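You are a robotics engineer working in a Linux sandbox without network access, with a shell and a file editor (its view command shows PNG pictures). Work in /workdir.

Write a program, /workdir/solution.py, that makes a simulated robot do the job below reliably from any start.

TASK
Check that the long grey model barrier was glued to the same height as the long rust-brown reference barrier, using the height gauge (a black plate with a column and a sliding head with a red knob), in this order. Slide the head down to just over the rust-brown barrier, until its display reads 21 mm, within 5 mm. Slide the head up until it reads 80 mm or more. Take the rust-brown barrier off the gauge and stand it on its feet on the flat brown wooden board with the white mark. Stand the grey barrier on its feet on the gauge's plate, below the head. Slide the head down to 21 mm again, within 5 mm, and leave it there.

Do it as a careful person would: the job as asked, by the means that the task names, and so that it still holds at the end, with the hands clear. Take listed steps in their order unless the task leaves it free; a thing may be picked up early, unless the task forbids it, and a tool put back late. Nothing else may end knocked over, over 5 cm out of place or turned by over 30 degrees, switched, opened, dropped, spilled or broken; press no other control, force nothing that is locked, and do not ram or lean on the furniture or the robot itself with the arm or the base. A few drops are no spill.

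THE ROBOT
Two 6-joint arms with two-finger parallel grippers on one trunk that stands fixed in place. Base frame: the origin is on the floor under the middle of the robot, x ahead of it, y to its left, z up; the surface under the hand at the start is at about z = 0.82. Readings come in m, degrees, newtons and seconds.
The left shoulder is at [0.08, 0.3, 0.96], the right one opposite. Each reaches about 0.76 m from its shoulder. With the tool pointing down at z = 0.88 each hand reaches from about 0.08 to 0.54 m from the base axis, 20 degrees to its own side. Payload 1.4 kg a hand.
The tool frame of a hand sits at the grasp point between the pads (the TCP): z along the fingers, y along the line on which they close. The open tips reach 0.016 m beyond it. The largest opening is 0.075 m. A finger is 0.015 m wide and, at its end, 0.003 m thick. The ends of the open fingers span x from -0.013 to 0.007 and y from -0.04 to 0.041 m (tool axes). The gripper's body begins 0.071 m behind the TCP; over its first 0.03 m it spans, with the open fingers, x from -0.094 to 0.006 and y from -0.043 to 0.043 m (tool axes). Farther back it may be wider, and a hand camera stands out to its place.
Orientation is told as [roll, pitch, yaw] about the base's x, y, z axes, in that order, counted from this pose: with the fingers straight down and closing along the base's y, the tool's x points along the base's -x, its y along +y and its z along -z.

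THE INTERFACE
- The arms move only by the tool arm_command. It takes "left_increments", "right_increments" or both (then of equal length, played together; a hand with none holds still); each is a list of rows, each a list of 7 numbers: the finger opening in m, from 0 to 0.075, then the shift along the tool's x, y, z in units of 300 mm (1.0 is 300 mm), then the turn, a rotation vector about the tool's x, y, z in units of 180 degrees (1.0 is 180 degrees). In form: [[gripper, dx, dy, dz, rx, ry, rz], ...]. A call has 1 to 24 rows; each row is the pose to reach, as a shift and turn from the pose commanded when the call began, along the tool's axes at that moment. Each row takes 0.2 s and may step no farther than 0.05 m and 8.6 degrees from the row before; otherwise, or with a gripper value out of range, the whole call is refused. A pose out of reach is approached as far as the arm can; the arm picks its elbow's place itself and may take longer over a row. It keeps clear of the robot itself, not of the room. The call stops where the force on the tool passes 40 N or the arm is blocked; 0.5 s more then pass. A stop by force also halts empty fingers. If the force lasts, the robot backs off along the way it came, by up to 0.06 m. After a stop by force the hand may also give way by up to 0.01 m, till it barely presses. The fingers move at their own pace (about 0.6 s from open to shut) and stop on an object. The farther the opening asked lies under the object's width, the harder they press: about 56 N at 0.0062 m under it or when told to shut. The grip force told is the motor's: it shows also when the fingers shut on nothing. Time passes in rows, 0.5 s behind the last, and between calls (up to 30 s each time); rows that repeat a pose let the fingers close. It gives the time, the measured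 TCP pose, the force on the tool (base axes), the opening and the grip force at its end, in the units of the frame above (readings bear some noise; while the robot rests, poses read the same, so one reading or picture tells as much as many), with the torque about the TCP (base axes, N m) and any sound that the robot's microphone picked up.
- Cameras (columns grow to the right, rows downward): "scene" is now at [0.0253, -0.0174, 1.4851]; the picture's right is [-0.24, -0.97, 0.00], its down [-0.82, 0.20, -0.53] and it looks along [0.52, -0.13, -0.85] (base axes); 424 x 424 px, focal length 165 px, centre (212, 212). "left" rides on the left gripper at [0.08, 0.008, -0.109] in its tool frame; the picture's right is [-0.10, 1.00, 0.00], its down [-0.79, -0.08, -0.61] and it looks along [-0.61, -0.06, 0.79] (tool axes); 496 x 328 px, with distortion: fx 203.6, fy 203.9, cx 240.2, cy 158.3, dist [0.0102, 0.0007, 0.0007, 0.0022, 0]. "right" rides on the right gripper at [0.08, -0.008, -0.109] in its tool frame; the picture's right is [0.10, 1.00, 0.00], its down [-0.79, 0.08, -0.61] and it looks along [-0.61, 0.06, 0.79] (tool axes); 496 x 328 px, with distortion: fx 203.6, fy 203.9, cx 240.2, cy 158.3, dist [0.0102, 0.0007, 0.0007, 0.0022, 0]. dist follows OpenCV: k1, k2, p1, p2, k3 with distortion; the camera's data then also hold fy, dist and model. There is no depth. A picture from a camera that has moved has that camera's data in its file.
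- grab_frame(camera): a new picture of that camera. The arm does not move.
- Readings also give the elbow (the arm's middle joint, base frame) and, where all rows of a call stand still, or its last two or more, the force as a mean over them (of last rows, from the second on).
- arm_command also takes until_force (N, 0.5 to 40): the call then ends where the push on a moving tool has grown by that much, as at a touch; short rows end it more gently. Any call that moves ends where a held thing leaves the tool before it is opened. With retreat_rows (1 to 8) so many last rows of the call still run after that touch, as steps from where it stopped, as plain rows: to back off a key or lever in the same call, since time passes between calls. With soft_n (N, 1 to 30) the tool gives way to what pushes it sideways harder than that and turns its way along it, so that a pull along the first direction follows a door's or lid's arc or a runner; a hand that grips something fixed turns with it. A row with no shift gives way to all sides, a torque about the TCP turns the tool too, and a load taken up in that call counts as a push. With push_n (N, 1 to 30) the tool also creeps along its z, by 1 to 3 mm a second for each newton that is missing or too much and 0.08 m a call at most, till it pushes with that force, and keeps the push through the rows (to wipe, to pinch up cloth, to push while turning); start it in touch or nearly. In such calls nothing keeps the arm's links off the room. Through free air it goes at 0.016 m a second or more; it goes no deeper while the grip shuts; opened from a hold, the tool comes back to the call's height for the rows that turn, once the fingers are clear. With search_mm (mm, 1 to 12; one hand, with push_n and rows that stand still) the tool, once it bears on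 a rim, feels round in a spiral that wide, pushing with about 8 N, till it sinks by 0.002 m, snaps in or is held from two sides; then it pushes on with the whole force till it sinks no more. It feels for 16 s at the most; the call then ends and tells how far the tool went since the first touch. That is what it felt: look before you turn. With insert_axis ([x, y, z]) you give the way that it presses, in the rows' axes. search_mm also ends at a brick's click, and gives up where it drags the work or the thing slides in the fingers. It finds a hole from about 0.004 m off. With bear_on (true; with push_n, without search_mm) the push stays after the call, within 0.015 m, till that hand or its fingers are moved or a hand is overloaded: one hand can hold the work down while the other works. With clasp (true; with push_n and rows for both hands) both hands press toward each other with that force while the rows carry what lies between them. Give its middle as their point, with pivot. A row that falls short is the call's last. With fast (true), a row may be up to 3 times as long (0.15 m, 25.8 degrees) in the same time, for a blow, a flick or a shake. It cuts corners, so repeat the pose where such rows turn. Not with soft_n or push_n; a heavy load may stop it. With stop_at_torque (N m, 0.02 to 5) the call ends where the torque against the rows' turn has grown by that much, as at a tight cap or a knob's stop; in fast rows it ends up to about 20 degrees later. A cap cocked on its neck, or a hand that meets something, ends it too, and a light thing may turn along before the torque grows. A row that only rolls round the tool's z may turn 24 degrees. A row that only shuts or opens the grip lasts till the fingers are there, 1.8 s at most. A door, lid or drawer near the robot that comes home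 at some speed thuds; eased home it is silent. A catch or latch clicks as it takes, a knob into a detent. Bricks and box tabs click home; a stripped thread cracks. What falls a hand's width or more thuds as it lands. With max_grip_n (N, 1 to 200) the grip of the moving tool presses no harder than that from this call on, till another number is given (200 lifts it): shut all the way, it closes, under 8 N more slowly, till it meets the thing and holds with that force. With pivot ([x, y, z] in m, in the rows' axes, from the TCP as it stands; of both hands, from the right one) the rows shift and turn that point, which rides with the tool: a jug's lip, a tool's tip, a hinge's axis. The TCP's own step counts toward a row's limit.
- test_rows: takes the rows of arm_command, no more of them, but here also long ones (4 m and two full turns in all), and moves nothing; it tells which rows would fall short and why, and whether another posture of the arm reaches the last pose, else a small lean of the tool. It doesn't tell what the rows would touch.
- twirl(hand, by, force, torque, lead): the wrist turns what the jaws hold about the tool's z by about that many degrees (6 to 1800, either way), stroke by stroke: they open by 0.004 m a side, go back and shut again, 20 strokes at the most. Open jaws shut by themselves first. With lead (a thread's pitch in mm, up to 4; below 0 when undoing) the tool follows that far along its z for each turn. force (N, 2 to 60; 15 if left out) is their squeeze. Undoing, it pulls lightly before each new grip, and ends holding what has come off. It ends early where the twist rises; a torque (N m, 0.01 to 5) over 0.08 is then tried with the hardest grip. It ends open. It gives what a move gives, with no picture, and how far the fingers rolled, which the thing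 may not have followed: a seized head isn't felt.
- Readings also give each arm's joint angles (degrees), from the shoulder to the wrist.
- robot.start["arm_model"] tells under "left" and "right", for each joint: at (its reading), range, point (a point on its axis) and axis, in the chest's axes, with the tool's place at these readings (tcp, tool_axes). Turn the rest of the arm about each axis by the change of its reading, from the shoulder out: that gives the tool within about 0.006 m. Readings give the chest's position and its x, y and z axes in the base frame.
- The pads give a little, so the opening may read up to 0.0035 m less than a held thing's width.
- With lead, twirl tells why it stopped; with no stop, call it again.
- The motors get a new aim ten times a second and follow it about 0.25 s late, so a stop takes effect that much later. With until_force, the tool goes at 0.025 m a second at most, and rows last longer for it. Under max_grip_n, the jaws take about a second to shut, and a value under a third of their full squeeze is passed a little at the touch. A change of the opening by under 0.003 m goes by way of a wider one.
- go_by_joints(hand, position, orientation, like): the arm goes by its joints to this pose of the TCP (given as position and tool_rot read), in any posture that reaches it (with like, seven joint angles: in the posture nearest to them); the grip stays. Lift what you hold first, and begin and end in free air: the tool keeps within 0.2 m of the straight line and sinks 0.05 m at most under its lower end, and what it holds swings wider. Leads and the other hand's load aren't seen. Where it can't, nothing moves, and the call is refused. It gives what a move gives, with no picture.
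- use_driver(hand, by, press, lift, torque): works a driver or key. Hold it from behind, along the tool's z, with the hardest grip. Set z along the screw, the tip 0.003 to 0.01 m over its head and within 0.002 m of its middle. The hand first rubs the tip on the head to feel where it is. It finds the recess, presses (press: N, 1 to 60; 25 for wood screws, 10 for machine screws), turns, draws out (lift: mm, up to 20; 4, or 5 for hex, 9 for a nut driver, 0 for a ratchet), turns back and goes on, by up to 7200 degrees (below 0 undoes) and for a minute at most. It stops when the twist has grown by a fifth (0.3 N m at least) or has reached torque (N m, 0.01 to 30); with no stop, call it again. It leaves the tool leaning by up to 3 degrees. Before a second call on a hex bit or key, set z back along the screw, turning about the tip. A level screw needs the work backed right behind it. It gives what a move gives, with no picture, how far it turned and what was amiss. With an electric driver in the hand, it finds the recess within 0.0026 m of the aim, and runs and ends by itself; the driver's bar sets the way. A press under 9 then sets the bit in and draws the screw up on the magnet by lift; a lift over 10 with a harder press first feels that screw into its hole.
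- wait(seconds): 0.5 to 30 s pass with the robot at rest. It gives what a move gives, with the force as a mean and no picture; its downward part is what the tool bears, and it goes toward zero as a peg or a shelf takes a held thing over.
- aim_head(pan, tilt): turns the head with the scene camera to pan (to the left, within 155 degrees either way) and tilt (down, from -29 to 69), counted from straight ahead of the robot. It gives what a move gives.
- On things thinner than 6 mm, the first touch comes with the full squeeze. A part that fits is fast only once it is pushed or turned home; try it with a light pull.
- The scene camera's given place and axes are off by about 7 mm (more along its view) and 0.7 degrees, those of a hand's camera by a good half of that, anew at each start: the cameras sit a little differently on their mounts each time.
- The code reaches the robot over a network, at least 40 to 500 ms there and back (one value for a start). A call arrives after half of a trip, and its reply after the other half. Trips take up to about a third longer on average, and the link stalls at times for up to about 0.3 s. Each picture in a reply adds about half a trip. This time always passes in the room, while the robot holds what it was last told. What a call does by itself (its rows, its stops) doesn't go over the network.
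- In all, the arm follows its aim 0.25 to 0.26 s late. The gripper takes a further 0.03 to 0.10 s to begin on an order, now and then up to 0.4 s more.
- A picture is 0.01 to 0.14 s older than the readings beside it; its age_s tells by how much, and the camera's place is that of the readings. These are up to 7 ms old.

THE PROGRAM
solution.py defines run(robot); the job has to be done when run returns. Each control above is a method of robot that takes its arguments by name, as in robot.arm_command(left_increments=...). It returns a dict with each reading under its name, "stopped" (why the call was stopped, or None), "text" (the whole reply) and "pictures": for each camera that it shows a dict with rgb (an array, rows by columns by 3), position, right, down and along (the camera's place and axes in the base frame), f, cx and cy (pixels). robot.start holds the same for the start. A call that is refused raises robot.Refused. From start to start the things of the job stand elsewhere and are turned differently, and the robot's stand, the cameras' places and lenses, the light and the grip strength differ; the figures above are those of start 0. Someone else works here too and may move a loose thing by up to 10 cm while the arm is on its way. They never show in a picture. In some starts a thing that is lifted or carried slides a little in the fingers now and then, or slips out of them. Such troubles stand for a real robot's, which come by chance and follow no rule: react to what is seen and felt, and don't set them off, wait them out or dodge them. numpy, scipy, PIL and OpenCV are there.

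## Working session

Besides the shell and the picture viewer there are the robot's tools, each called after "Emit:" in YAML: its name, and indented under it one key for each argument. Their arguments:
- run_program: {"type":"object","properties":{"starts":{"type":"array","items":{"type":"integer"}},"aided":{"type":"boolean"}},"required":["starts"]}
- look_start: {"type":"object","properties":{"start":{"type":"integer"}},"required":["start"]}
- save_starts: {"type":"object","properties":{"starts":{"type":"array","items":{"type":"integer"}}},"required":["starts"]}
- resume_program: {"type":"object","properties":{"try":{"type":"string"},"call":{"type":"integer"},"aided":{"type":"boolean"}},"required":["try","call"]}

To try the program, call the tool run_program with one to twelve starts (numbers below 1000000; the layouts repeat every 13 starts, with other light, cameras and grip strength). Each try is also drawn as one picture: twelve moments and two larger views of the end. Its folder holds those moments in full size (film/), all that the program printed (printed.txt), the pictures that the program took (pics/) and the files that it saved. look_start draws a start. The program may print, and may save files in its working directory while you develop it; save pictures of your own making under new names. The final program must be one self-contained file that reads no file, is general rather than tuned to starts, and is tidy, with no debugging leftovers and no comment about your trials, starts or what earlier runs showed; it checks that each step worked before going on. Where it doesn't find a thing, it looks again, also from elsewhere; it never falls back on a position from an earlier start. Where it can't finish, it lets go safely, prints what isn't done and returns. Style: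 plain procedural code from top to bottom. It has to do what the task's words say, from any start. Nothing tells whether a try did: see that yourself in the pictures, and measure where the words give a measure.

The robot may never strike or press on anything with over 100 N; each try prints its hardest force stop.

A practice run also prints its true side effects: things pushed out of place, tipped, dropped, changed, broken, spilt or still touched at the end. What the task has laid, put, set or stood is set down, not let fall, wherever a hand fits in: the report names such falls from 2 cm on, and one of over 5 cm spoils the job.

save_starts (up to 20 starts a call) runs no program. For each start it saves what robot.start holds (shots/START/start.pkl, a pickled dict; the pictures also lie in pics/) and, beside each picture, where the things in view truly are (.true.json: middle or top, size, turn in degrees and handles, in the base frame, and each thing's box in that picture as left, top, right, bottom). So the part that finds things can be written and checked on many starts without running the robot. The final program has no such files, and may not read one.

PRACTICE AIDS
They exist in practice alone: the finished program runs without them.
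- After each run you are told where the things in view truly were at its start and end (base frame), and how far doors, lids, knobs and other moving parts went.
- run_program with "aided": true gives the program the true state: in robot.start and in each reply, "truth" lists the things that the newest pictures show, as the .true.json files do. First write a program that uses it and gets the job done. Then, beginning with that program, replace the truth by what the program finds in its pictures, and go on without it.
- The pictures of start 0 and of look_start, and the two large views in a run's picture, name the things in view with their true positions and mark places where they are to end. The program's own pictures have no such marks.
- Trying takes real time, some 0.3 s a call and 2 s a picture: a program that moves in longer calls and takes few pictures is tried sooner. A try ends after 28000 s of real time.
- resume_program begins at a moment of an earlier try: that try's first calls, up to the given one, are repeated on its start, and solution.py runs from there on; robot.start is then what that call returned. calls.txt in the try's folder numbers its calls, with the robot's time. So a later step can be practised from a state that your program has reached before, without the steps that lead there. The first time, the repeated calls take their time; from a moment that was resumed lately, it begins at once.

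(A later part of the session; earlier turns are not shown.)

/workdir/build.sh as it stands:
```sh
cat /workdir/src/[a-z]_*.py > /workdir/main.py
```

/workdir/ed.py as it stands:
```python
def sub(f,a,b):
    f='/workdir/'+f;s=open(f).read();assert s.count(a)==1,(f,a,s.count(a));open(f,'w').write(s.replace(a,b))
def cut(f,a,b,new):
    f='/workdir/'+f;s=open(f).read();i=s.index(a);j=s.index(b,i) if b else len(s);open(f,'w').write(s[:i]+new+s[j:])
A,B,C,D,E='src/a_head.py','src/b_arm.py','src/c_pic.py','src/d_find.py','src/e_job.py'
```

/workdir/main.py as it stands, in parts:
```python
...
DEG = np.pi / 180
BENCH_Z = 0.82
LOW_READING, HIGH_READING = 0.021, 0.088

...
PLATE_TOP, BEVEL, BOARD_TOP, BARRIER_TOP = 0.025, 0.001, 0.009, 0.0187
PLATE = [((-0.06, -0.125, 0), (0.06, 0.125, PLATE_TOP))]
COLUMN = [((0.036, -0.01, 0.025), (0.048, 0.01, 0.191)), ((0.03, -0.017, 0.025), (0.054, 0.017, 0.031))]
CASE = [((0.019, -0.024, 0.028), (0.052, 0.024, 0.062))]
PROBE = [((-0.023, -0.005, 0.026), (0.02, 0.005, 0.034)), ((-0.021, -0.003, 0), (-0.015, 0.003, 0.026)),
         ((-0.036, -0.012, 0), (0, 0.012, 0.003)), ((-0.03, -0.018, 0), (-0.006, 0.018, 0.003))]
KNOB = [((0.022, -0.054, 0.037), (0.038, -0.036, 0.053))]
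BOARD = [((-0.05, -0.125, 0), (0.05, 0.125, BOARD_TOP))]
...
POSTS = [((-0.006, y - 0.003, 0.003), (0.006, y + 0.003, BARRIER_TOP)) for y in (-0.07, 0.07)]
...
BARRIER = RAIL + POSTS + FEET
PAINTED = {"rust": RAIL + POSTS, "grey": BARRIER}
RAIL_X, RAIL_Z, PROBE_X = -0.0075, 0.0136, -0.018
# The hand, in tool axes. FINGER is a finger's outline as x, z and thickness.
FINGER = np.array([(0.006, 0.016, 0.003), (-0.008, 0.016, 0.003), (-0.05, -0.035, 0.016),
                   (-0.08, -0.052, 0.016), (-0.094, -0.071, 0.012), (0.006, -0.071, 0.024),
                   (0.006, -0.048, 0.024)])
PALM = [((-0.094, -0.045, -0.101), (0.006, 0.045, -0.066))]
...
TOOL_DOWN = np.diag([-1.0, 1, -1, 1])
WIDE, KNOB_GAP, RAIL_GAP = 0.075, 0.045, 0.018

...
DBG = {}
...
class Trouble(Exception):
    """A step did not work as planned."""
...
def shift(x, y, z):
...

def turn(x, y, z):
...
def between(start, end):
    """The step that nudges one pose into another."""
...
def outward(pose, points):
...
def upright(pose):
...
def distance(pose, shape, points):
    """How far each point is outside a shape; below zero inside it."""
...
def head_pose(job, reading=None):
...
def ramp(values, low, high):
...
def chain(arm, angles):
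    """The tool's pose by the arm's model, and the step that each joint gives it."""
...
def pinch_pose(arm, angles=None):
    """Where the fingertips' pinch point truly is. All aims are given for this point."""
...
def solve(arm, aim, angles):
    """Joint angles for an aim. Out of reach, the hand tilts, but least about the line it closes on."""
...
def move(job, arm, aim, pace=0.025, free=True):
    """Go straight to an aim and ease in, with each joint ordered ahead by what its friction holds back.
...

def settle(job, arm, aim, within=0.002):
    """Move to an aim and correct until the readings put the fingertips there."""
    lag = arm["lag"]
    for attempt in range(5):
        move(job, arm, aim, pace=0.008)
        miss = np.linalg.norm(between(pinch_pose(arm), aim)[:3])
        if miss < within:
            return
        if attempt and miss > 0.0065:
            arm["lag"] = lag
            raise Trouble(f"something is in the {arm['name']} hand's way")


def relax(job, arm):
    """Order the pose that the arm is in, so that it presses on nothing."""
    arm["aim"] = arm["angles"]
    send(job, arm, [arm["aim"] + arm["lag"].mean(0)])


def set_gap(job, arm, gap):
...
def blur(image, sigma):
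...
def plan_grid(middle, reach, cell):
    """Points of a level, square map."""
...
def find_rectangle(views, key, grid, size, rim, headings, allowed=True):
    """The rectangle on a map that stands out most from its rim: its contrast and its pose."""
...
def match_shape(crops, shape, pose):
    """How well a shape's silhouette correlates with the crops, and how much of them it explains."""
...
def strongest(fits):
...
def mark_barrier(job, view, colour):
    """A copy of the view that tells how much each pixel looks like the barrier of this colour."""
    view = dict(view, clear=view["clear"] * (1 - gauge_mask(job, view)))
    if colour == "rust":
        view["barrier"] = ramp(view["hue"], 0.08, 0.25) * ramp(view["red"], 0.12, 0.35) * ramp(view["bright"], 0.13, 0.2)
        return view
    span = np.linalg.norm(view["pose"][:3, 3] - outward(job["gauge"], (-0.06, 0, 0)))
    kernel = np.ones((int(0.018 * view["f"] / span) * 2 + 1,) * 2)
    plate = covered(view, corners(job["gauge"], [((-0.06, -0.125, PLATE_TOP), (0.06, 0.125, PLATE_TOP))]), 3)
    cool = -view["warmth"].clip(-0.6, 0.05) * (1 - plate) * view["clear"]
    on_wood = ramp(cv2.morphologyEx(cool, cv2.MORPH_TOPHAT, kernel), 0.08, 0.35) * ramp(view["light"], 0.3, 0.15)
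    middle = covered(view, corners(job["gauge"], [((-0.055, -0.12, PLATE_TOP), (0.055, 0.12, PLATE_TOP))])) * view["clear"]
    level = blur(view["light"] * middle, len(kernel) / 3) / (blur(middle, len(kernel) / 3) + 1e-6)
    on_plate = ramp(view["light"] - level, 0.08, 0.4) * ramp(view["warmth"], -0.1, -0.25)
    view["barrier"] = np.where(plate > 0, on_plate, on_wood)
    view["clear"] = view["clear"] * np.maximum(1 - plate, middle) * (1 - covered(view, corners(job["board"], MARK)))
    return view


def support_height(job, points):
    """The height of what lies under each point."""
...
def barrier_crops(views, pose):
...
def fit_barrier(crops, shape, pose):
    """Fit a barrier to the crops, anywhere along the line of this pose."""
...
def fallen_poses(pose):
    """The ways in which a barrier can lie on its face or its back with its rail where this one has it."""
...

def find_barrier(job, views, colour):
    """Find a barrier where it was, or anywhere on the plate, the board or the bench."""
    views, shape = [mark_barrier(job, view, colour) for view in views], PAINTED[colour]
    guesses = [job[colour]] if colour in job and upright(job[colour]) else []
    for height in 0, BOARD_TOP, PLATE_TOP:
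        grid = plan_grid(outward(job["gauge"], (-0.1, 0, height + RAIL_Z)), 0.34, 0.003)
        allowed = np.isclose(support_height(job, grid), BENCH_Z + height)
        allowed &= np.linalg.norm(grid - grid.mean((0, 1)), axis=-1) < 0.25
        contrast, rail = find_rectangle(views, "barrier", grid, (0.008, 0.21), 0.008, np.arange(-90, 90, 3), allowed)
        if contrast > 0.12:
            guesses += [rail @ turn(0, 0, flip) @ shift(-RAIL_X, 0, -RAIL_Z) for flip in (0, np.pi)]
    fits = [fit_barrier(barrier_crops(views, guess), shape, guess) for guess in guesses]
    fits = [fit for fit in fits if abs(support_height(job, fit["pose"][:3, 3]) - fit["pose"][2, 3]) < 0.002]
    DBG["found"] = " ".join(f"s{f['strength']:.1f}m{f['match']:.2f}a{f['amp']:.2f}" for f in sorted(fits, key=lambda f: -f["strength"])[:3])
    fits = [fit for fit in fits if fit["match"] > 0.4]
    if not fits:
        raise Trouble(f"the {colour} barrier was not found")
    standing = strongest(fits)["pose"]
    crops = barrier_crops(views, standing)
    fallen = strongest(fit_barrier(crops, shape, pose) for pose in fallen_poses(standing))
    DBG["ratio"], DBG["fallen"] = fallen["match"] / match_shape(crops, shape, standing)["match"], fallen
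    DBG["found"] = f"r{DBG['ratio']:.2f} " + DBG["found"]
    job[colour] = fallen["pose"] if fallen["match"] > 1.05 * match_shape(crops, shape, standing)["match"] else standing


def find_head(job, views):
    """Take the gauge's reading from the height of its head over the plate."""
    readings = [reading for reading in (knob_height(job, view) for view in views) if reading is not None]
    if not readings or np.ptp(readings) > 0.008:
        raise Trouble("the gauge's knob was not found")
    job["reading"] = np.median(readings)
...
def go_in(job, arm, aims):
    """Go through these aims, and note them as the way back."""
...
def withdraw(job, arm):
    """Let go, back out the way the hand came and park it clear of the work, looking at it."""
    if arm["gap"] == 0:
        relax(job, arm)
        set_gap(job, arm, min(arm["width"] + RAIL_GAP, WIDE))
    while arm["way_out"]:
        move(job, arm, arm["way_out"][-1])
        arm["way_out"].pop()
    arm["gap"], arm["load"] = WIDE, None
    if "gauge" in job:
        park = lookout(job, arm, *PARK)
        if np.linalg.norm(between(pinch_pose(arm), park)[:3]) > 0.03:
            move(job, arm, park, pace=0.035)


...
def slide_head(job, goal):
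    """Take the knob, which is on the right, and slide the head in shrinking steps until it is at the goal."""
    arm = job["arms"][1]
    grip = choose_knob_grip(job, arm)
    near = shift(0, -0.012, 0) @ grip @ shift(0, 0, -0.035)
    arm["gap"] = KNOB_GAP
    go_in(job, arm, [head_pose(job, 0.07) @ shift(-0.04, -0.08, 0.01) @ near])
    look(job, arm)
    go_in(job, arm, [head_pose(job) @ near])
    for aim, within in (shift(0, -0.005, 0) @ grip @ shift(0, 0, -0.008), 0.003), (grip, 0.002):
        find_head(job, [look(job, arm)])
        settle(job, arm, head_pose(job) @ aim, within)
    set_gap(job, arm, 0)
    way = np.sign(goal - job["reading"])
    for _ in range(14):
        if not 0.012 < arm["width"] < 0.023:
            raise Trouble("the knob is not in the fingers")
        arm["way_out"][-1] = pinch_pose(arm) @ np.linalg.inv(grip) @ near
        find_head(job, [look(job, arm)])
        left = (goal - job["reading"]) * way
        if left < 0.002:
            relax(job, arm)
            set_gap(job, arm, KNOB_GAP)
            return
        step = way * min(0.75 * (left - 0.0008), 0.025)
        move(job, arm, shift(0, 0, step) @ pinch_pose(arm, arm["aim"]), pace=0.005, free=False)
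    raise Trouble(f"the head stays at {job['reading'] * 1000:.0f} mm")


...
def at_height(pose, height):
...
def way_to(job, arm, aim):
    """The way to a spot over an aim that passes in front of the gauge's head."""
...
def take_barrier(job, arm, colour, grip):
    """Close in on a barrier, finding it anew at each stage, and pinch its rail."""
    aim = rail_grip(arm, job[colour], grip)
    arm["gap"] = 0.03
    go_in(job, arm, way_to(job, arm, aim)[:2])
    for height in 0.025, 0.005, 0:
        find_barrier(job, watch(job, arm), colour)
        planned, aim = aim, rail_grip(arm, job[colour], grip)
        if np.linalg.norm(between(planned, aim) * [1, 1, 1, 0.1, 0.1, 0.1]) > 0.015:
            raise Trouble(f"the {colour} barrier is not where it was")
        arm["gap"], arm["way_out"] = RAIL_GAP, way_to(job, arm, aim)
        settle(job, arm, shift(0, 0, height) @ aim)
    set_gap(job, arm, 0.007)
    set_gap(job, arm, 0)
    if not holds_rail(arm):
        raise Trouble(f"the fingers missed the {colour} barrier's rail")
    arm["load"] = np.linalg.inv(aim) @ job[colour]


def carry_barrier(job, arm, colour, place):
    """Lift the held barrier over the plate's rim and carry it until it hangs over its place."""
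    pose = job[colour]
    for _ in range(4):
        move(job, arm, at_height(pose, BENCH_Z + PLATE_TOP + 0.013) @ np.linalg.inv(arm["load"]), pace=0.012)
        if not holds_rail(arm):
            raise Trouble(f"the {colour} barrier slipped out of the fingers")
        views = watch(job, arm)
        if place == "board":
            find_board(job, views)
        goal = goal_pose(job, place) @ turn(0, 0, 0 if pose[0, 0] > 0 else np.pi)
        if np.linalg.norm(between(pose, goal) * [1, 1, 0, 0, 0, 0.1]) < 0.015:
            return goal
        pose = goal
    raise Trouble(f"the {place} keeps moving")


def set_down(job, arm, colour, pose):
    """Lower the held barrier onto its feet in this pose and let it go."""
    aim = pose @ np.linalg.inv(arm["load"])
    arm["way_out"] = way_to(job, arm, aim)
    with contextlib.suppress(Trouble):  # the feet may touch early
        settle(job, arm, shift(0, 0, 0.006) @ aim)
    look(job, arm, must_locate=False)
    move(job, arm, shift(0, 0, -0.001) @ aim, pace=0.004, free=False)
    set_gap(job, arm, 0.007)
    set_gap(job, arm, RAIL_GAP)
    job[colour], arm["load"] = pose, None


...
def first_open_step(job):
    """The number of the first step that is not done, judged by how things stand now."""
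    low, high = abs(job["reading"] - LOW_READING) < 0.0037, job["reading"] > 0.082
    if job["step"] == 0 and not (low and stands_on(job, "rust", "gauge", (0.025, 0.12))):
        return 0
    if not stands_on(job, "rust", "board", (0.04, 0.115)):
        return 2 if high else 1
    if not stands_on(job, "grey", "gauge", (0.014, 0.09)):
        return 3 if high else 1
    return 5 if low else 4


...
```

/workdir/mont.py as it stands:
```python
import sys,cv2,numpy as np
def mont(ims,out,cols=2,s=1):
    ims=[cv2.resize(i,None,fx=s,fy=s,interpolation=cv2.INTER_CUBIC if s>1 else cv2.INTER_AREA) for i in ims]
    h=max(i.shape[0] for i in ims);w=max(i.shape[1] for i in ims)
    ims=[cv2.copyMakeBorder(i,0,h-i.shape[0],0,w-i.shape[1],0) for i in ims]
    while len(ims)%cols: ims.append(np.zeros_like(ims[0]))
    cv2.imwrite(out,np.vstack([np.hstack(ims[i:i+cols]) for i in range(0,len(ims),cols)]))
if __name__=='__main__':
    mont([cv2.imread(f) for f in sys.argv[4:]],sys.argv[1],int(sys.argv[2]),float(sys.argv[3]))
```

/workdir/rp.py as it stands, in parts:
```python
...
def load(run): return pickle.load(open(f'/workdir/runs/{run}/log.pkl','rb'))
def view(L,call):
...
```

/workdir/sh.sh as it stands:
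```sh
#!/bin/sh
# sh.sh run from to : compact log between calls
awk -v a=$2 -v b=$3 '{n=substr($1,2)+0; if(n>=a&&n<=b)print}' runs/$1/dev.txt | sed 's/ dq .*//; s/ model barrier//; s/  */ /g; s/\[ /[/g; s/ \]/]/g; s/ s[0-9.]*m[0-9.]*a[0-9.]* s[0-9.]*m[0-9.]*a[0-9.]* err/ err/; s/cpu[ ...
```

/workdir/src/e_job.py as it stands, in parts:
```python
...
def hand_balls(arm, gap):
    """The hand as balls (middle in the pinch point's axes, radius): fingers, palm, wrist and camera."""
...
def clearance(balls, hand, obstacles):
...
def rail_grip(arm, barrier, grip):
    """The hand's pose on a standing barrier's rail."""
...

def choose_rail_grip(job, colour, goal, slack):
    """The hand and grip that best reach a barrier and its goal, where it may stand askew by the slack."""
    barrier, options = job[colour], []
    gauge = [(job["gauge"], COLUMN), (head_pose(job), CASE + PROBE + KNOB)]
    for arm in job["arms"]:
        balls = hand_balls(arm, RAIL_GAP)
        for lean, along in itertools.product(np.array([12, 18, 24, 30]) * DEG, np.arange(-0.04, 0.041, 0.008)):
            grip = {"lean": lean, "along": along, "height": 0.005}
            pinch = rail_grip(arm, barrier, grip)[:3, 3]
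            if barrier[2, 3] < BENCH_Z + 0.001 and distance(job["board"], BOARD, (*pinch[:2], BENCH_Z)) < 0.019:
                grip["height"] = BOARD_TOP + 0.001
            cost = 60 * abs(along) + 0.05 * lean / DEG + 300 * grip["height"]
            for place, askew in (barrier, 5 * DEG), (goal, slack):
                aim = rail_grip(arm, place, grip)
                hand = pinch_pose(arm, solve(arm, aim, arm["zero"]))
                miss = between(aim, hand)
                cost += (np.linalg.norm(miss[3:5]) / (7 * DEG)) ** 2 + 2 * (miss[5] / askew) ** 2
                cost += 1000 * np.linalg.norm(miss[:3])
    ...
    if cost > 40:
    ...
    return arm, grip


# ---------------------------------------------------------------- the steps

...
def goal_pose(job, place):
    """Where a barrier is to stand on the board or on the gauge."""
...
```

View /workdir/v/false1.png

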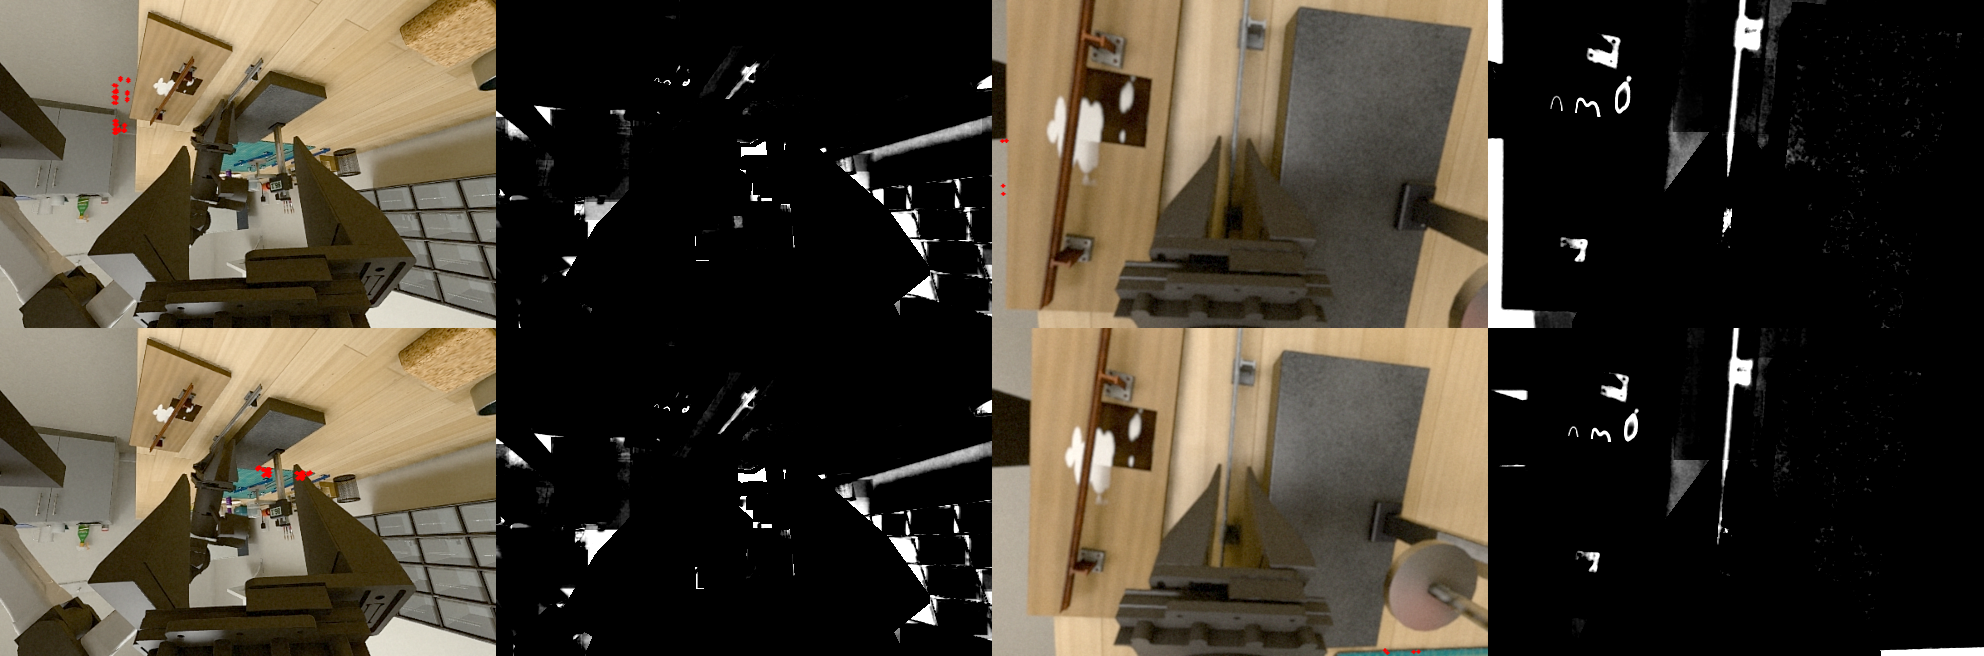

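```bash
cd /workdir && cp -r src src_v3 && python - <<'E'
from ed import *
sub(D,'''    kernel = np.ones((int(0.018 * view["f"] / span) * 2 + 1,) * 2)
''','''    size = int(0.018 * view["f"] / span) * 2 + 1
''')
sub(D,'''    on_wood = ramp(cv2.morphologyEx(cool, cv2.MORPH_TOPHAT, kernel), 0.08, 0.35) * ramp(view["light"], 0.3, 0.15)
''','''    thin = cv2.morphologyEx(np.pad(cool, size, "edge"), cv2.MORPH_TOPHAT, np.ones((size, size)))
    on_wood = ramp(thin[size:-size, size:-size], 0.08, 0.35) * ramp(view["light"], 0.3, 0.15)
''')
sub(D,'''len(kernel) / 3) / (blur(middle, len(kernel) / 3)''','''size / 3) / (blur(middle, size / 3)''')
cut(D,'def find_barrier(','def find_head(','''def barrier_guesses(job, views):
    """The likeliest poses of a barrier on the bench, on the board and on the plate."""
    for height in 0, BOARD_TOP, PLATE_TOP:
        grid = plan_grid(outward(job["gauge"], (-0.1, 0, height + RAIL_Z)), 0.34, 0.003)
        allowed = np.isclose(support_height(job, grid), BENCH_Z + height)
        allowed &= np.linalg.norm(grid - grid.mean((0, 1)), axis=-1) < 0.25
        contrast, rail = find_rectangle(views, "barrier", grid, (0.008, 0.21), 0.008, np.arange(-90, 90, 3), allowed)
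        if contrast > 0.12:
            yield from (rail @ turn(0, 0, flip) @ shift(-RAIL_X, 0, -RAIL_Z) for flip in (0, np.pi))


def find_barrier(job, views, colour):
    """Find a barrier where it was or, failing that, anywhere near the gauge, and whether it stands or lies."""
    views, shape, fits = [mark_barrier(job, view, colour) for view in views], PAINTED[colour], []
    known = [job[colour]] if colour in job and upright(job[colour]) else []
    for guess in itertools.chain(known, barrier_guesses(job, views)):
        fit = fit_barrier(barrier_crops(views, guess), shape, guess)
        if fit["match"] > 0.4 and abs(support_height(job, fit["pose"][:3, 3]) - fit["pose"][2, 3]) < 0.002:
            fits.append(fit)
            if guess is job.get(colour) and fit["match"] > 0.7:
                break
    DBG["found"] = " ".join(f"s{f['strength']:.1f}m{f['match']:.2f}a{f['amp']:.2f}" for f in sorted(fits, key=lambda f: -f["strength"])[:3])
    if not fits:
        raise Trouble(f"the {colour} barrier was not found")
    standing = max(fits, key=lambda fit: fit["strength"] * fit["match"] ** 2)["pose"]
    crops = barrier_crops(views, standing)
    fallen = strongest(fit_barrier(crops, shape, pose) for pose in fallen_poses(standing))
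    DBG["ratio"], DBG["fallen"] = fallen["match"] / match_shape(crops, shape, standing)["match"], fallen
    DBG["found"] = f"r{DBG['ratio']:.2f} " + DBG["found"]
    job[colour] = fallen["pose"] if fallen["match"] > 1.05 * match_shape(crops, shape, standing)["match"] else standing


''')
E
sh build.sh; (python t_bar.py '011_start[12]*' > /tmp/b1.txt & python t_bar.py '011_start3[3-5]' > /tmp/b2.txt & python t_bar.py '011_start3[6-9]' > /tmp/b3.txt & python t_bar.py '010_start23' '009_start13' '010_start16' > /tmp/b4.txt; wait); cat /tmp/b[1-4].txt | cut -c1-400; nproc
```

```text
011_start16 21r:0.96 21g:0.95 46r:0.95 46g:0.95 112r:0.83 150g:0.98 180r:0.83 180g:0.98
011_start21 21r:0.96 21g:0.94 46r:0.95 46g:0.94 116r:0.86 121G:0.82 124G:0.83 127G:0.79 140G:0.82 143G:0.82 146G:0.75 159G:0.80 162G:0.82 165G:0.76 178G:0.82 182G:0.82 185G:0.81 198G:0.80 201G:0.83 204G:0.77 217G:0.82 220G:0.82 223G:0.76 236G:0.83 239G:0.82 242G:0.82 255G:0.79 258G:0.82 261G:0.77 274G:0.79 278G:0.83 281G:0.77 294G:0.79 297G:0.82 310G:0.79 313G:0.82 316G:0.79
011_start26 21r:0.96 21g:0.94 46r:0.95 46g:0.94 110r:0.86 115G:0.83 119G:0.81 122G:0.81 152g!:1.19
011_start33 21r:0.96 21g:0.94 46r:0.95 46g:0.94 82R:0.84 85R:0.76 89R:0.73 111r:0.88 151g:0.97 180r:0.87 180g:0.97
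011_start34 21r:0.96 21g:0.95 48r:0.94 48g:0.94 118r:0.83 123G:0.81 127G:0.81 131G:0.77 158g:0.98 188r:0.84 188g:0.97
011_start35 21r:0.96 21g:0.95 48r:0.95 48g:0.95 125r:0.86 158g:0.99 187r:0.85 187g:0.98
011_start36 21r:0.96 21g:0.94 46r:0.95 46g:0.93 113r:0.82 148g:0.98 175r:0.82 175g:0.99
011_start37 21r:0.96 21g:0.94 47r:0.94 47g:0.94 118r:0.82 152g:0.97 180r:0.81 180g:0.98
011_start38 21r:0.95 21g:0.94 48r:0.95 48g:0.94 115r:0.81 148g:0.96 179r:0.81 179g:0.99
011_start39 21r:0.96 21g:0.94 46r:0.94 46g:0.94 114r:0.86(e4) 114g:0.93 119G:0.85 126G:0.82 130G:0.79 158g:0.99 184r:0.86 184g:0.97
010_start23 21r:0.96 21g:0.93 48r:0.95 48g:0.93 82R:0.83 85R:0.77(e5) 111r:0.82 116G:0.73 119G:0.77 127g:0.93 132G:0.78 135G:0.79 159g:0.97 186r:0.83 186g:0.97
009_start13 21r:0.95 21g:0.94 49r:0.95 49g:0.94 81R:0.85 85R:0.87 109r:0.88 109g:0.92 114G:0.85 129G:0.86 144G:0.86 162G:0.86 179G:0.86 194G:0.87
010_start16 43r:0.96 43g:0.94 68r:0.95 68g:0.95 102R:0.83 109R:0.77 139r:0.85 144G:0.73 147G:0.72 177g:0.98 208r:0.86 208g:0.98
2
```

```bash
cd /workdir && python - <<'E'
from ed import *
sub(A,'''FINGER = np.array([(0.006, 0.016, 0.003), (-0.008, 0.016, 0.003), (-0.05, -0.035, 0.016),
                   (-0.08, -0.052, 0.016), (-0.094, -0.071, 0.012), (0.006, -0.071, 0.024),
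                   (0.006, -0.048, 0.024)])''','''FINGER = np.array([(0.006, 0.016, 0.003), (-0.008, 0.016, 0.003), (-0.05, -0.03, 0.017),
                   (-0.092, -0.048, 0.024), (-0.094, -0.071, 0.024), (0.006, -0.071, 0.024),
                   (0.006, -0.048, 0.024)])''')
E
sh build.sh; ls runs/011_start26/film | head -20; ./sh.sh 011_start26 122 145 150
```

```text
00_0s.png
01_23s.png
02_51s.png
03_79s.png
04_103s.png
05_133s.png
06_184s.png
07_220s.png
08_274s.png
09_304s.png
10_330s.png
11_350s.png
[122 239s] look r True [128, 128] at [-92.9 30.5 20.4] d [0.8 -0.2 -0.2] chi 2
[122 239s] find_barrier grey r0.81 s14.5m0.84a0.73 err [0.2 0.3 0.] 0.7 x1 tilt0 
[123 244s] move r err [-0.8 -0.8 2.9] rot [-0.1 0.3 -0.4] F [-7.7, -1.0, 1.7]
[124 246s] move r err [-1.7 -0.7 2.3] rot [-0.2 0.8 -0.1] F [-7.1, -1.4, 2.8]
[125 247s] move r err [-1.8 -0. 2.3] rot [-0.2 0.5 -0.1] F [-0.3, -0.1, 5.0]
[126 249s] move r err [-1.6 -1.1 2.8] rot [0. 0.7 -0.1] F [-1.2, -0.2, 5.5]
[127 250s] move r err [-2.6 1.2 2.6] rot [-0. 0.5 0.2] F [-0.2, 0.3, 5.7]
[128 252s] set_gap 0.007 -> 0.0078 0.1N 
[129 253s] TRUE grey [0.547, -0.025, 0.83] -90.0 tilt 5 [0.82, 0.84]
[129 253s] set_gap 0 -> 0.0025 55.9N 
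[130 255s] TRUE grey [0.544, -0.025, 0.864] -90.0 tilt 3 [0.853, 0.874]
[130 255s] move r err [-1. -1.8 -4.4] rot [-0.1 0.5 0.4] F [0.0, -0.2, -1.8]
[131 255s] look l True [72, 76] at [-174.2 221.9 170.9] d [-0.2 0.2 0.1] chi 0
[132 255s] TRUE grey [0.544, -0.026, 0.864] -90.0 tilt 3 [0.853, 0.874]
[132 255s] look r True [104, 104] at [-95.2 30.5 48.1] d [-1.8 2.9 0.1] chi 1
[133 260s] TRUE grey [0.612, -0.07, 0.865] -92.0 tilt 7 [0.854, 0.875]
[133 260s] move r err [-2.1 1.7 -6.2] rot [0.1 -2.7 -2.2] F [-8.6, -0.3, 0.1]
[134 260s] look l True [148, 159] at [-174. 222.1 170.9] d [0.2 0.2 0.1] chi 0
[135 260s] look r True [84, 85] at [-26.2 -14.9 46.9] d [1.3 -0.6 0.7] chi 3
[136 262s] TRUE grey [0.614, -0.071, 0.856] -92.0 tilt 7 [0.845, 0.866]
[136 262s] move r err [0.5 -0.5 -8.3] rot [0.3 -3.2 -2.6] F [-6.2, 0.0, 1.4]
[137 264s] TRUE grey [0.612, -0.073, 0.858] -93.0 tilt 7 [0.847, 0.87]
[137 264s] move r err [-1.4 -0.1 -3.9] rot [-0.2 -3. -2.5] F [-0.7, 0.3, -1.4]
[138 266s] TRUE grey [0.612, -0.072, 0.86] -92.0 tilt 7 [0.849, 0.871]
[138 266s] move r err [-0.6 -1.1 -2.8] rot [0. -3.2 -2.3] F [-7.9, -1.6, -0.8]
[139 267s] TRUE grey [0.613, -0.072, 0.86] -93.0 tilt 7 [0.85, 0.871]
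[139 267s] move r err [-0.8 -0. -3.5] rot [0.2 -2.8 -2.8] F [-3.4, -0.6, 0.3]
[140 269s] TRUE grey [0.612, -0.072, 0.861] -93.0 tilt 6 [0.851, 0.872]
[140 269s] move r err [-1.3 -0.1 -1.] rot [0.2 -2.7 -2.7] F [1.2, 0.8, 0.0]
[141 269s] look r True [83, 83] at [-26.3 -16. 43.9] d [0.5 0.1 -0.5] chi 2
[142 271s] TRUE grey [0.618, -0.071, 0.862] -92.0 tilt 8 [0.851, 0.872]
[142 271s] move r err [5. 1. 4.6] rot [0.4 -4.1 -2.5] F [0.3, 0.5, 0.8]
[143 272s] TRUE grey [0.62, -0.071, 0.855] -92.0 tilt 5 [0.845, 0.865]
[143 272s] set_gap 0.007 -> 0.0067 0.1N 
[144 274s] TRUE grey [0.621, -0.071, 0.854] -92.0 tilt 0 [0.845, 0.864]
[144 274s] set_gap 0.018 -> 0.0177 0.0N 
[145 276s] TRUE grey [0.601, -0.07, 0.854] -92.0 tilt 93 [0.844, 0.865]
[145 276s] move r err [2.4 -1.5 6.1] rot [0.2 -4.6 -3.] F [13.4, 2.4, 0.8]
```

```bash
cd /workdir && python - <<'E'
from ed import *
cut(E,'def choose_rail_grip(','# ---------------------------------------------------------------- the steps','''def rail_gap(barrier):
    """How far to open the fingers around a rail: on the bench there is less room."""
    return 0.018 if barrier[2, 3] < BENCH_Z + 0.001 else 0.032


def choose_rail_grip(job, colour, goal, slack):
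    """The hand and grip that best reach a barrier and its goal, where it may stand askew by the slack."""
    barrier, options = job[colour], []
    high = [(job["gauge"], COLUMN), (head_pose(job), CASE + PROBE + KNOB)]
    low = [(job["gauge"], PLATE), (job["rust" if colour == "grey" else "grey"], BARRIER)]
    for arm, lean, along in itertools.product(job["arms"], np.arange(12, 31, 3) * DEG, np.arange(-0.04, 0.041, 0.008)):
        grip = {"lean": lean, "along": along, "height": 0.005}
        pinch = rail_grip(arm, barrier, grip)[:3, 3]
        if barrier[2, 3] < BENCH_Z + 0.001 and distance(job["board"], BOARD, (*pinch[:2], BENCH_Z)) < 0.019:
            grip["height"] = BOARD_TOP + 0.001
        cost = 60 * abs(along) + 0.05 * lean / DEG + 300 * grip["height"]
        grip["dbg"] = []
        for place, askew in (barrier, 5 * DEG), (goal, slack):
            aim, balls = rail_grip(arm, place, grip), hand_balls(arm, rail_gap(place))
            hand = pinch_pose(arm, solve(arm, aim, arm["zero"]))
            miss = between(aim, hand)
            cost += (np.linalg.norm(miss[3:5]) / (7 * DEG)) ** 2 + 2 * (miss[5] / askew) ** 2
            cost += 1000 * np.linalg.norm(miss[:3])
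            cost += 600 * max(0, 0.014 - clearance(balls, shift(0, 0, 0.012) @ hand, high))
            cost += 600 * max(0, 0.011 - clearance(balls[balls[:, 2] < -0.02], hand, low))
            cost += 600 * max(0, 0.005 - clearance(balls, hand, [(place, POSTS)]))
            grip["dbg"] += [*miss[3:] / DEG, 1000 * clearance(balls, shift(0, 0, 0.012) @ hand, high), 1000 * clearance(balls[balls[:, 2] < -0.02], hand, low), 1000 * clearance(balls, hand, [(place, POSTS)])]
        options.append((cost, arm, grip))
    cost, arm, grip = min(options, key=lambda option: option[0])
    DBG["options"] = options
    if cost > 40:
        raise Trouble(f"no grip reaches both the {colour} barrier and its place")
    grip["cost"] = cost
    return arm, grip


''')
E
sh build.sh; cat > t_grip.py <<'E'
from rp import *
import re,glob,os
H.S['f']=open('/dev/null','w')
for run in sys.argv[1:]:
    L=load(run);calls=[v['call'] for v in L['views']]
    cs=[int(c) for c in re.findall(r'\[(\d+) \d+s\] choose_rail',open('runs/'+run+'/dev.txt').read())][:2]
    for c,col,place in zip(cs,('rust','grey'),('board','gauge')):
        vs=[v for v in L['views'] if v['call']<=c][-2:];job=dict([v for v in L['views'] if v['call']>c][0]['job']);job['arms']=[v['arm'] for v in vs]
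        M.choose_rail_grip(job,col,M.goal_pose(job,place),np.radians(10 if place=='board' else 2.5))
        print(run,int(run.split('start')[1])%13,col,(job['gauge'][:2,3]*1000).round())
        for name in 'left','right':
            cost,arm,g=min([o for o in M.DBG['options'] if o[1]['name']==name],key=lambda o:o[0])
            print('   ',name[0],f"{cost:.1f} lean {np.degrees(g['lean']):.0f} along {g['along']*1000:.0f}",np.array(g['dbg']).round())
E
python t_grip.py 011_start26 011_start21 010_start31 010_start32 011_start33 011_start16 011_start38
```

```text
011_start26 0 rust [635. -67.]
    l 8.4 lean 24 along 24 [  0. -14.  -0.  37.  12.   9.  -0.   0.  -0. 128.  44.   6.]
    r 10.4 lean 30 along -40 [  0.  -3.  -3.  23.  14.   1.  -0.   1.  10. 131.  77.   7.]
011_start26 0 grey [635. -67.]
    l 14.3 lean 21 along 32 [  0.  -0.   0.  77.   7.   4.   0. -18.  -1.  23.  12.   8.]
    r 7.2 lean 18 along -24 [-0. -0. -0. 16. 11.  9.  0. -6. -3. 16. 20. 10.]
011_start21 8 rust [577. -79.]
    l 3.8 lean 30 along 0 [  0.  -2.  -1.  23.  14.   6.   0.   0.  -6. 126.  52.  10.]
    r 8.1 lean 30 along -32 [  0.   0.   0.  15.  15.   2.  -0.   0.  -0. 136.  84.   2.]
011_start21 8 grey [577. -79.]
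    l 6.2 lean 18 along 32 [ 0.  0.  0. 75. 10.  6. -0. -7. -1. 23. 19.  7.]
    r 5.4 lean 21 along -32 [ 0.  0.  0. 18. 11.  4.  0.  0.  0. 14. 21.  5.]
010_start31 5 rust [576. -68.]
    l 6.3 lean 30 along 24 [  0.   0.  -3.  43.  15.   5.   0.   0.  -7. 100.  16.   8.]
    r 8.1 lean 30 along -32 [ 0. -0. -0. 15. 15.  2. -0.  0. -0. 88. 36.  2.]
010_start31 5 grey [576. -68.]
    l 14.0 lean 24 along 40 [ 0.  0. -1. 87.  9.  4.  0. -3. -4. 32. 23.  7.]
    r 6.1 lean 24 along -32 [-0.  0. -0. 20. 11.  7.  0.  0.  0. 16. 24.  7.]
010_start32 6 rust [570. -72.]
    l 3.0 lean 27 along 0 [  0.  -1.  -2.  20.  17.   9.   0.   0.   0. 207.  83.   8.]
    r 7.2 lean 30 along -32 [ 0.  0.  0. 14. 15.  2. -0.  0.  6. 92. 36.  6.]
010_start32 6 grey [570. -72.]
    l 6.1 lean 18 along 32 [ 0.  0. -0. 75.  9.  6.  0. -4. -1. 23. 21.  7.]
    r 5.2 lean 21 along -32 [-0.  0.  0. 19. 11.  4.  0.  0.  0. 14. 21.  5.]
011_start33 7 rust [574. -24.]
    l 10.6 lean 30 along 8 [ -0.   0.  -0.  29.  15.   6.   1.   1. -19. 117.  47.   5.]
    r 8.1 lean 30 along -32 [  0.   0.   0.  14.  15.   2.   0.   0.  -0. 106.  46.   2.]
011_start33 7 grey [574. -24.]
    l 4.4 lean 12 along 32 [ 0.  0.  0. 71. 11.  8.  0. -3. -0. 17. 24.  9.]
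    r 9.6 lean 12 along -40 [-0.  1.  7. 13. 10.  5.  0. -3. -1. 14. 25.  5.]
011_start16 3 rust [571. -17.]
    l 2.6 lean 21 along 0 [ -0.   0.   0.  14.  21.  16.   0.   0.  -0. 135.  65.  16.]
    r 8.0 lean 30 along -32 [ -0.   0.   0.  15.  15.   2.  -0.   0.   8. 100.  39.   8.]
011_start16 3 grey [571. -17.]
    l 4.5 lean 12 along 32 [-0. -0.  0. 70. 10.  8. -0.  0.  0. 17. 26.  9.]
    r 7.1 lean 21 along -32 [-0.  0.  3. 17.  9.  4.  0.  0.  0. 14. 21.  5.]
011_start38 12 rust [543.  37.]
    l 2.8 lean 21 along 0 [-0.  0.  0. 14. 21. 16.  0.  0. -4. 83. 37. 17.]
    r 7.1 lean 30 along -32 [  0.   0.   0.  15.  15.   2.  -0.   0.   6. 153.  77.   6.]
011_start38 12 grey [543.  37.]
    l 4.1 lean 12 along 32 [-0.  0. -0. 70. 11.  8. -0.  0.  0. 17. 26.  9.]
    r 11.2 lean 18 along -40 [-0.  1.  7. 15. 10.  7. -0.  0.  0. 14. 28.  6.]
```

```bash
cd /workdir && python - <<'E'
from rp import *
L=load('011_start26')
print(L['views'][-1]['T']['height gauge head'])
c=110
vs=[v for v in L['views'] if v['call']<=c][-2:];job=dict([v for v in L['views'] if v['call']>c][0]['job']);job['arms']=[v['arm'] for v in vs]
arm=job['arms'][1]
for reading in .086,.092,.098:
  for lean,along in (21,-.016),(18,-.016),(15,-.016),(12,-.016),(21,0),(21,-.024):
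    g={'lean':np.radians(lean),'along':along,'height':.005};out=[]
    for place in job['grey'],M.goal_pose(job,'gauge'):
        hand=M.rail_grip(arm,place,g);b=M.hand_balls(arm,M.rail_gap(place))
        for sh in M.CASE,M.PROBE,M.KNOB:
            d=M.distance(M.head_pose(job,reading),sh,M.outward(M.shift(0,0,.012)@hand,b[:,:3]))-b[:,3];i=d.argmin()
            out.append(f"{d[i]*1000:.0f}"+(str((b[i,:3]*1000).round().astype(int)) if d[i]<.02 else ''))
    print(reading,lean,along,*out)
E
```

```text
{'name': 'height gauge head', 'centre': [0.657, -0.074, 0.971], 'handles': [[0.66, -0.115, 0.976]], 'moves': 'slides', 'axis': [0.0, 0.0, 1.0], 'now': 0.0865, 'shut_open': [0.0, 0.095]}
0.086 21 -0.016 74 15[ -4  30 -94] 83 17[  9  40 -79] 10[  9  16 -56] 9[ -4  30 -94]
0.086 18 -0.016 73 15[ -4  30 -94] 82 14[  9  40 -79] 7[  9  16 -56] 8[ -4  30 -94]
0.086 15 -0.016 73 15[ -4  30 -94] 82 12[  9  40 -79] 5[  9  16 -59] 8[ -4  30 -94]
0.086 12 -0.016 73 16[-23  30 -94] 81 10[ -4  30 -94] 1[  9  16 -59] 8[ -4  30 -94]
0.086 21 0 74 15[ -4  30 -94] 85 8[ -4  30 -94] -1[  9  16 -62] 9[ -4  30 -94]
0.086 21 -0.024 74 16[ -4  30 -94] 81 23 18[  9  16 -56] 10[ -4  30 -94]
0.092 21 -0.016 76 15[ -4  30 -94] 85 21 12[  9  16 -62] 12[ -4  30 -94]
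0.092 18 -0.016 75 15[ -4  30 -94] 85 17[ -4  30 -94] 9[  9  16 -62] 11[ -4  30 -94]
0.092 15 -0.016 75 15[ -4  30 -94] 84 13[ -4  30 -94] 6[  9  16 -65] 10[ -4  30 -94]
0.092 12 -0.016 74 15[ -4  30 -94] 84 10[ -4  30 -94] 3[  9  16 -65] 10[ -4  30 -94]
0.092 21 0 75 15[ -4  30 -94] 88 9[ -4  30 -94] -1[  9  16 -68] 12[ -4  30 -94]
0.092 21 -0.024 76 16[ -4  30 -94] 84 26 20[  9  16 -59] 13[ -4  30 -94]
0.098 21 -0.016 78 17[ -4  30 -94] 88 22 15[  9  16 -68] 15[ -4  30 -94]
0.098 18 -0.016 77 16[ -4  30 -94] 87 18[ -4  30 -94] 11[  9  16 -68] 14[ -4  30 -94]
0.098 15 -0.016 77 16[ -4  30 -94] 87 14[ -4  30 -94] 8[  9  16 -70] 13[ -4  30 -94]
0.098 12 -0.016 76 16[ -4  30 -94] 87 11[ -4  30 -94] 4[  9  16 -70] 13[ -4  30 -94]
0.098 21 0 78 16[ -4  30 -94] 89 11[ -4  30 -94] -0[  9  16 -73] 15[ -4  30 -94]
0.098 21 -0.024 78 17[ -4  30 -94] 86 29 22 16[ -4  30 -94]
```

```bash
cd /workdir && for r in runs/011_start* runs/010_start2[2-9] runs/010_start3*; do python - $r <<'E'
import sys,re
seq=[];out=[];on=False
for l in open(sys.argv[1]+'/dev.txt'):
    if 'set_gap 0 -> 0.01' in l: on=True;seq=[]
    m=re.search(r'find_head ([\d.]+) true ([\d.]+)',l)
    if m and on: seq.append((float(m[1]),float(m[2])*1000))
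    if m and on=='end':
        on=False
        if seq[-1][1]<40: out.append(' '.join(f'{a:.1f}/{b:.1f}' for a,b in seq[-4:]))
    if 'set_gap 0.045' in l and on: on='end'
print(sys.argv[1][5:],' | '.join(out))
E
done
```

```text
011_start16 36.4/36.7 24.9/25.2 22.1/22.4 22.3/22.1 | 25.3/25.2 23.4/23.4 21.2/21.3 21.6/21.2
011_start21 37.4/36.8 26.8/26.2 20.7/20.1 20.7/20.1
011_start26 40.2/40.0 24.6/24.4 21.0/20.8 21.9/20.7
011_start33 38.4/38.2 24.2/24.4 20.7/20.7 20.9/20.7 | 41.0/40.8 25.6/25.5 21.9/21.8 21.5/21.5
011_start34 24.4/24.4 23.0/22.7 21.0/20.9 21.3/20.8 | 25.0/24.8 23.5/23.3 21.3/21.3 21.4/21.2
011_start35 25.3/25.2 23.1/22.8 22.2/22.1 22.2/22.0 | 25.6/25.4 23.3/23.1 21.9/21.8 21.7/21.7
011_start36 40.0/39.8 25.5/25.4 21.7/21.6 22.1/21.5 | 38.7/38.4 25.2/25.0 22.7/22.4 23.1/22.3
011_start37 36.6/36.4 23.8/24.2 21.6/22.4 22.4/22.4 | 44.9/44.6 25.7/25.5 22.8/23.3 23.1/23.3
011_start38 24.9/24.3 23.5/23.0 20.8/20.4 20.4/20.3 | 27.0/26.3 23.2/22.6 19.3/19.0 19.3/18.9
011_start39 37.6/37.4 26.3/26.1 22.7/22.6 22.2/22.1 | 53.8/53.2 28.6/28.4 22.5/22.2 22.1/22.1
010_start22 36.0/36.0 25.4/25.4 20.5/20.6 20.7/20.4 | 37.7/37.5 25.9/25.7 21.7/21.5 21.5/21.5
010_start23 39.5/39.3 25.6/25.5 20.9/20.8 20.6/20.8 | 38.3/38.0 24.7/24.5 22.5/22.3 22.0/22.3
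010_start25 24.6/24.6 22.8/22.8 20.7/20.8 20.7/20.8 | 40.4/39.9 25.9/25.8 21.2/21.0 20.7/21.0
010_start26 39.0/38.8 27.2/26.9 22.3/22.1 22.9/22.1 | 39.6/38.9 27.4/26.9 21.7/21.2 22.0/21.2
010_start27 35.4/35.0 26.2/25.6 21.8/21.4 20.9/21.3 | 25.1/24.7 23.2/22.8 21.0/20.6 20.2/20.5
010_start28 37.7/37.3 23.9/23.6 21.9/21.7 21.6/21.7 | 24.0/23.8 23.1/23.1 20.2/20.2 20.2/20.1
010_start29 41.0/40.5 25.0/24.4 22.0/21.7 21.8/21.7 | 46.2/45.7 25.3/24.8 21.7/21.2 22.1/21.2
010_start30 39.5/39.1 23.3/23.1 21.6/21.4 22.1/21.3 | 38.5/38.2 25.8/25.4 22.6/22.4 22.6/22.3
010_start31 37.9/37.5 26.1/25.7 20.3/20.0 19.9/20.0 | 40.2/39.8 24.7/24.3 21.6/21.3 21.4/21.2
010_start32 25.2/25.2 23.1/23.0 20.4/20.4 20.4/20.3 | 25.6/25.5 23.0/23.1 22.4/22.1 21.9/22.0
```

```bash
cd /workdir && python - <<'E'
from ed import *
sub(A,'LOW_READING, HIGH_READING = 0.021, 0.088','LOW_READING, HIGH_READING = 0.021, 0.091')
sub(A,'WIDE, KNOB_GAP, RAIL_GAP = 0.075, 0.045, 0.018','WIDE, KNOB_GAP = 0.075, 0.045')
cut(B,'def settle(','def relax(','''def settle(job, arm, aim, within=0.002):
    """Move to an aim and correct until the readings put the fingertips there, or near enough."""
    lag = arm["lag"]
    for attempt in range(4):
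        move(job, arm, aim, pace=0.008)
        miss = np.linalg.norm(between(pinch_pose(arm), aim)[:3])
        if miss < within:
            return
        if attempt and miss > 0.0065:
            break
    arm["lag"] = lag
    if miss > 0.0065:
        raise Trouble(f"something is in the {arm['name']} hand's way")


''')
sub(E,'min(arm["width"] + RAIL_GAP, WIDE)','min(arm["width"] + 0.02, WIDE)')
sub(E,'if left < 0.002:','if left < 0.0028:')
sub(E,'LOW_READING) < 0.0037, job["reading"] > 0.082','LOW_READING) < 0.0043, job["reading"] > 0.084')
sub(E,'''    arm["gap"] = 0.03
    go_in(job, arm, way_to''','''    arm["gap"] = rail_gap(job[colour])
    go_in(job, arm, way_to''')
sub(E,'''        arm["gap"], arm["way_out"] = RAIL_GAP, way_to(job, arm, aim)
''','''        arm["way_out"] = way_to(job, arm, aim)
''')
sub(E,'''    arm["load"] = np.linalg.inv(aim) @ job[colour]''','''    arm["load"] = np.linalg.inv(at_height(aim, pinch_pose(arm)[2, 3])) @ job[colour]''')
sub(E,'BENCH_Z + PLATE_TOP + 0.013','BENCH_Z + PLATE_TOP + 0.016')
sub(E,'''    move(job, arm, shift(0, 0, -0.001) @ aim, pace=0.004, free=False)
    set_gap(job, arm, 0.007)
    set_gap(job, arm, RAIL_GAP)
''','''    for depth in 0.001, 0.004, 0.007:
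        move(job, arm, shift(0, 0, -depth) @ aim, pace=0.004, free=False)
        if pinch_pose(arm)[2, 3] < aim[2, 3] + 0.002:
            break
    relax(job, arm)
    set_gap(job, arm, 0.007)
    set_gap(job, arm, rail_gap(pose))
''')
E
sh build.sh; grep -n RAIL_GAP main.py; cat solution.py
```

```text
import sys;sys.path.insert(0,'/workdir')
from harness import run
```

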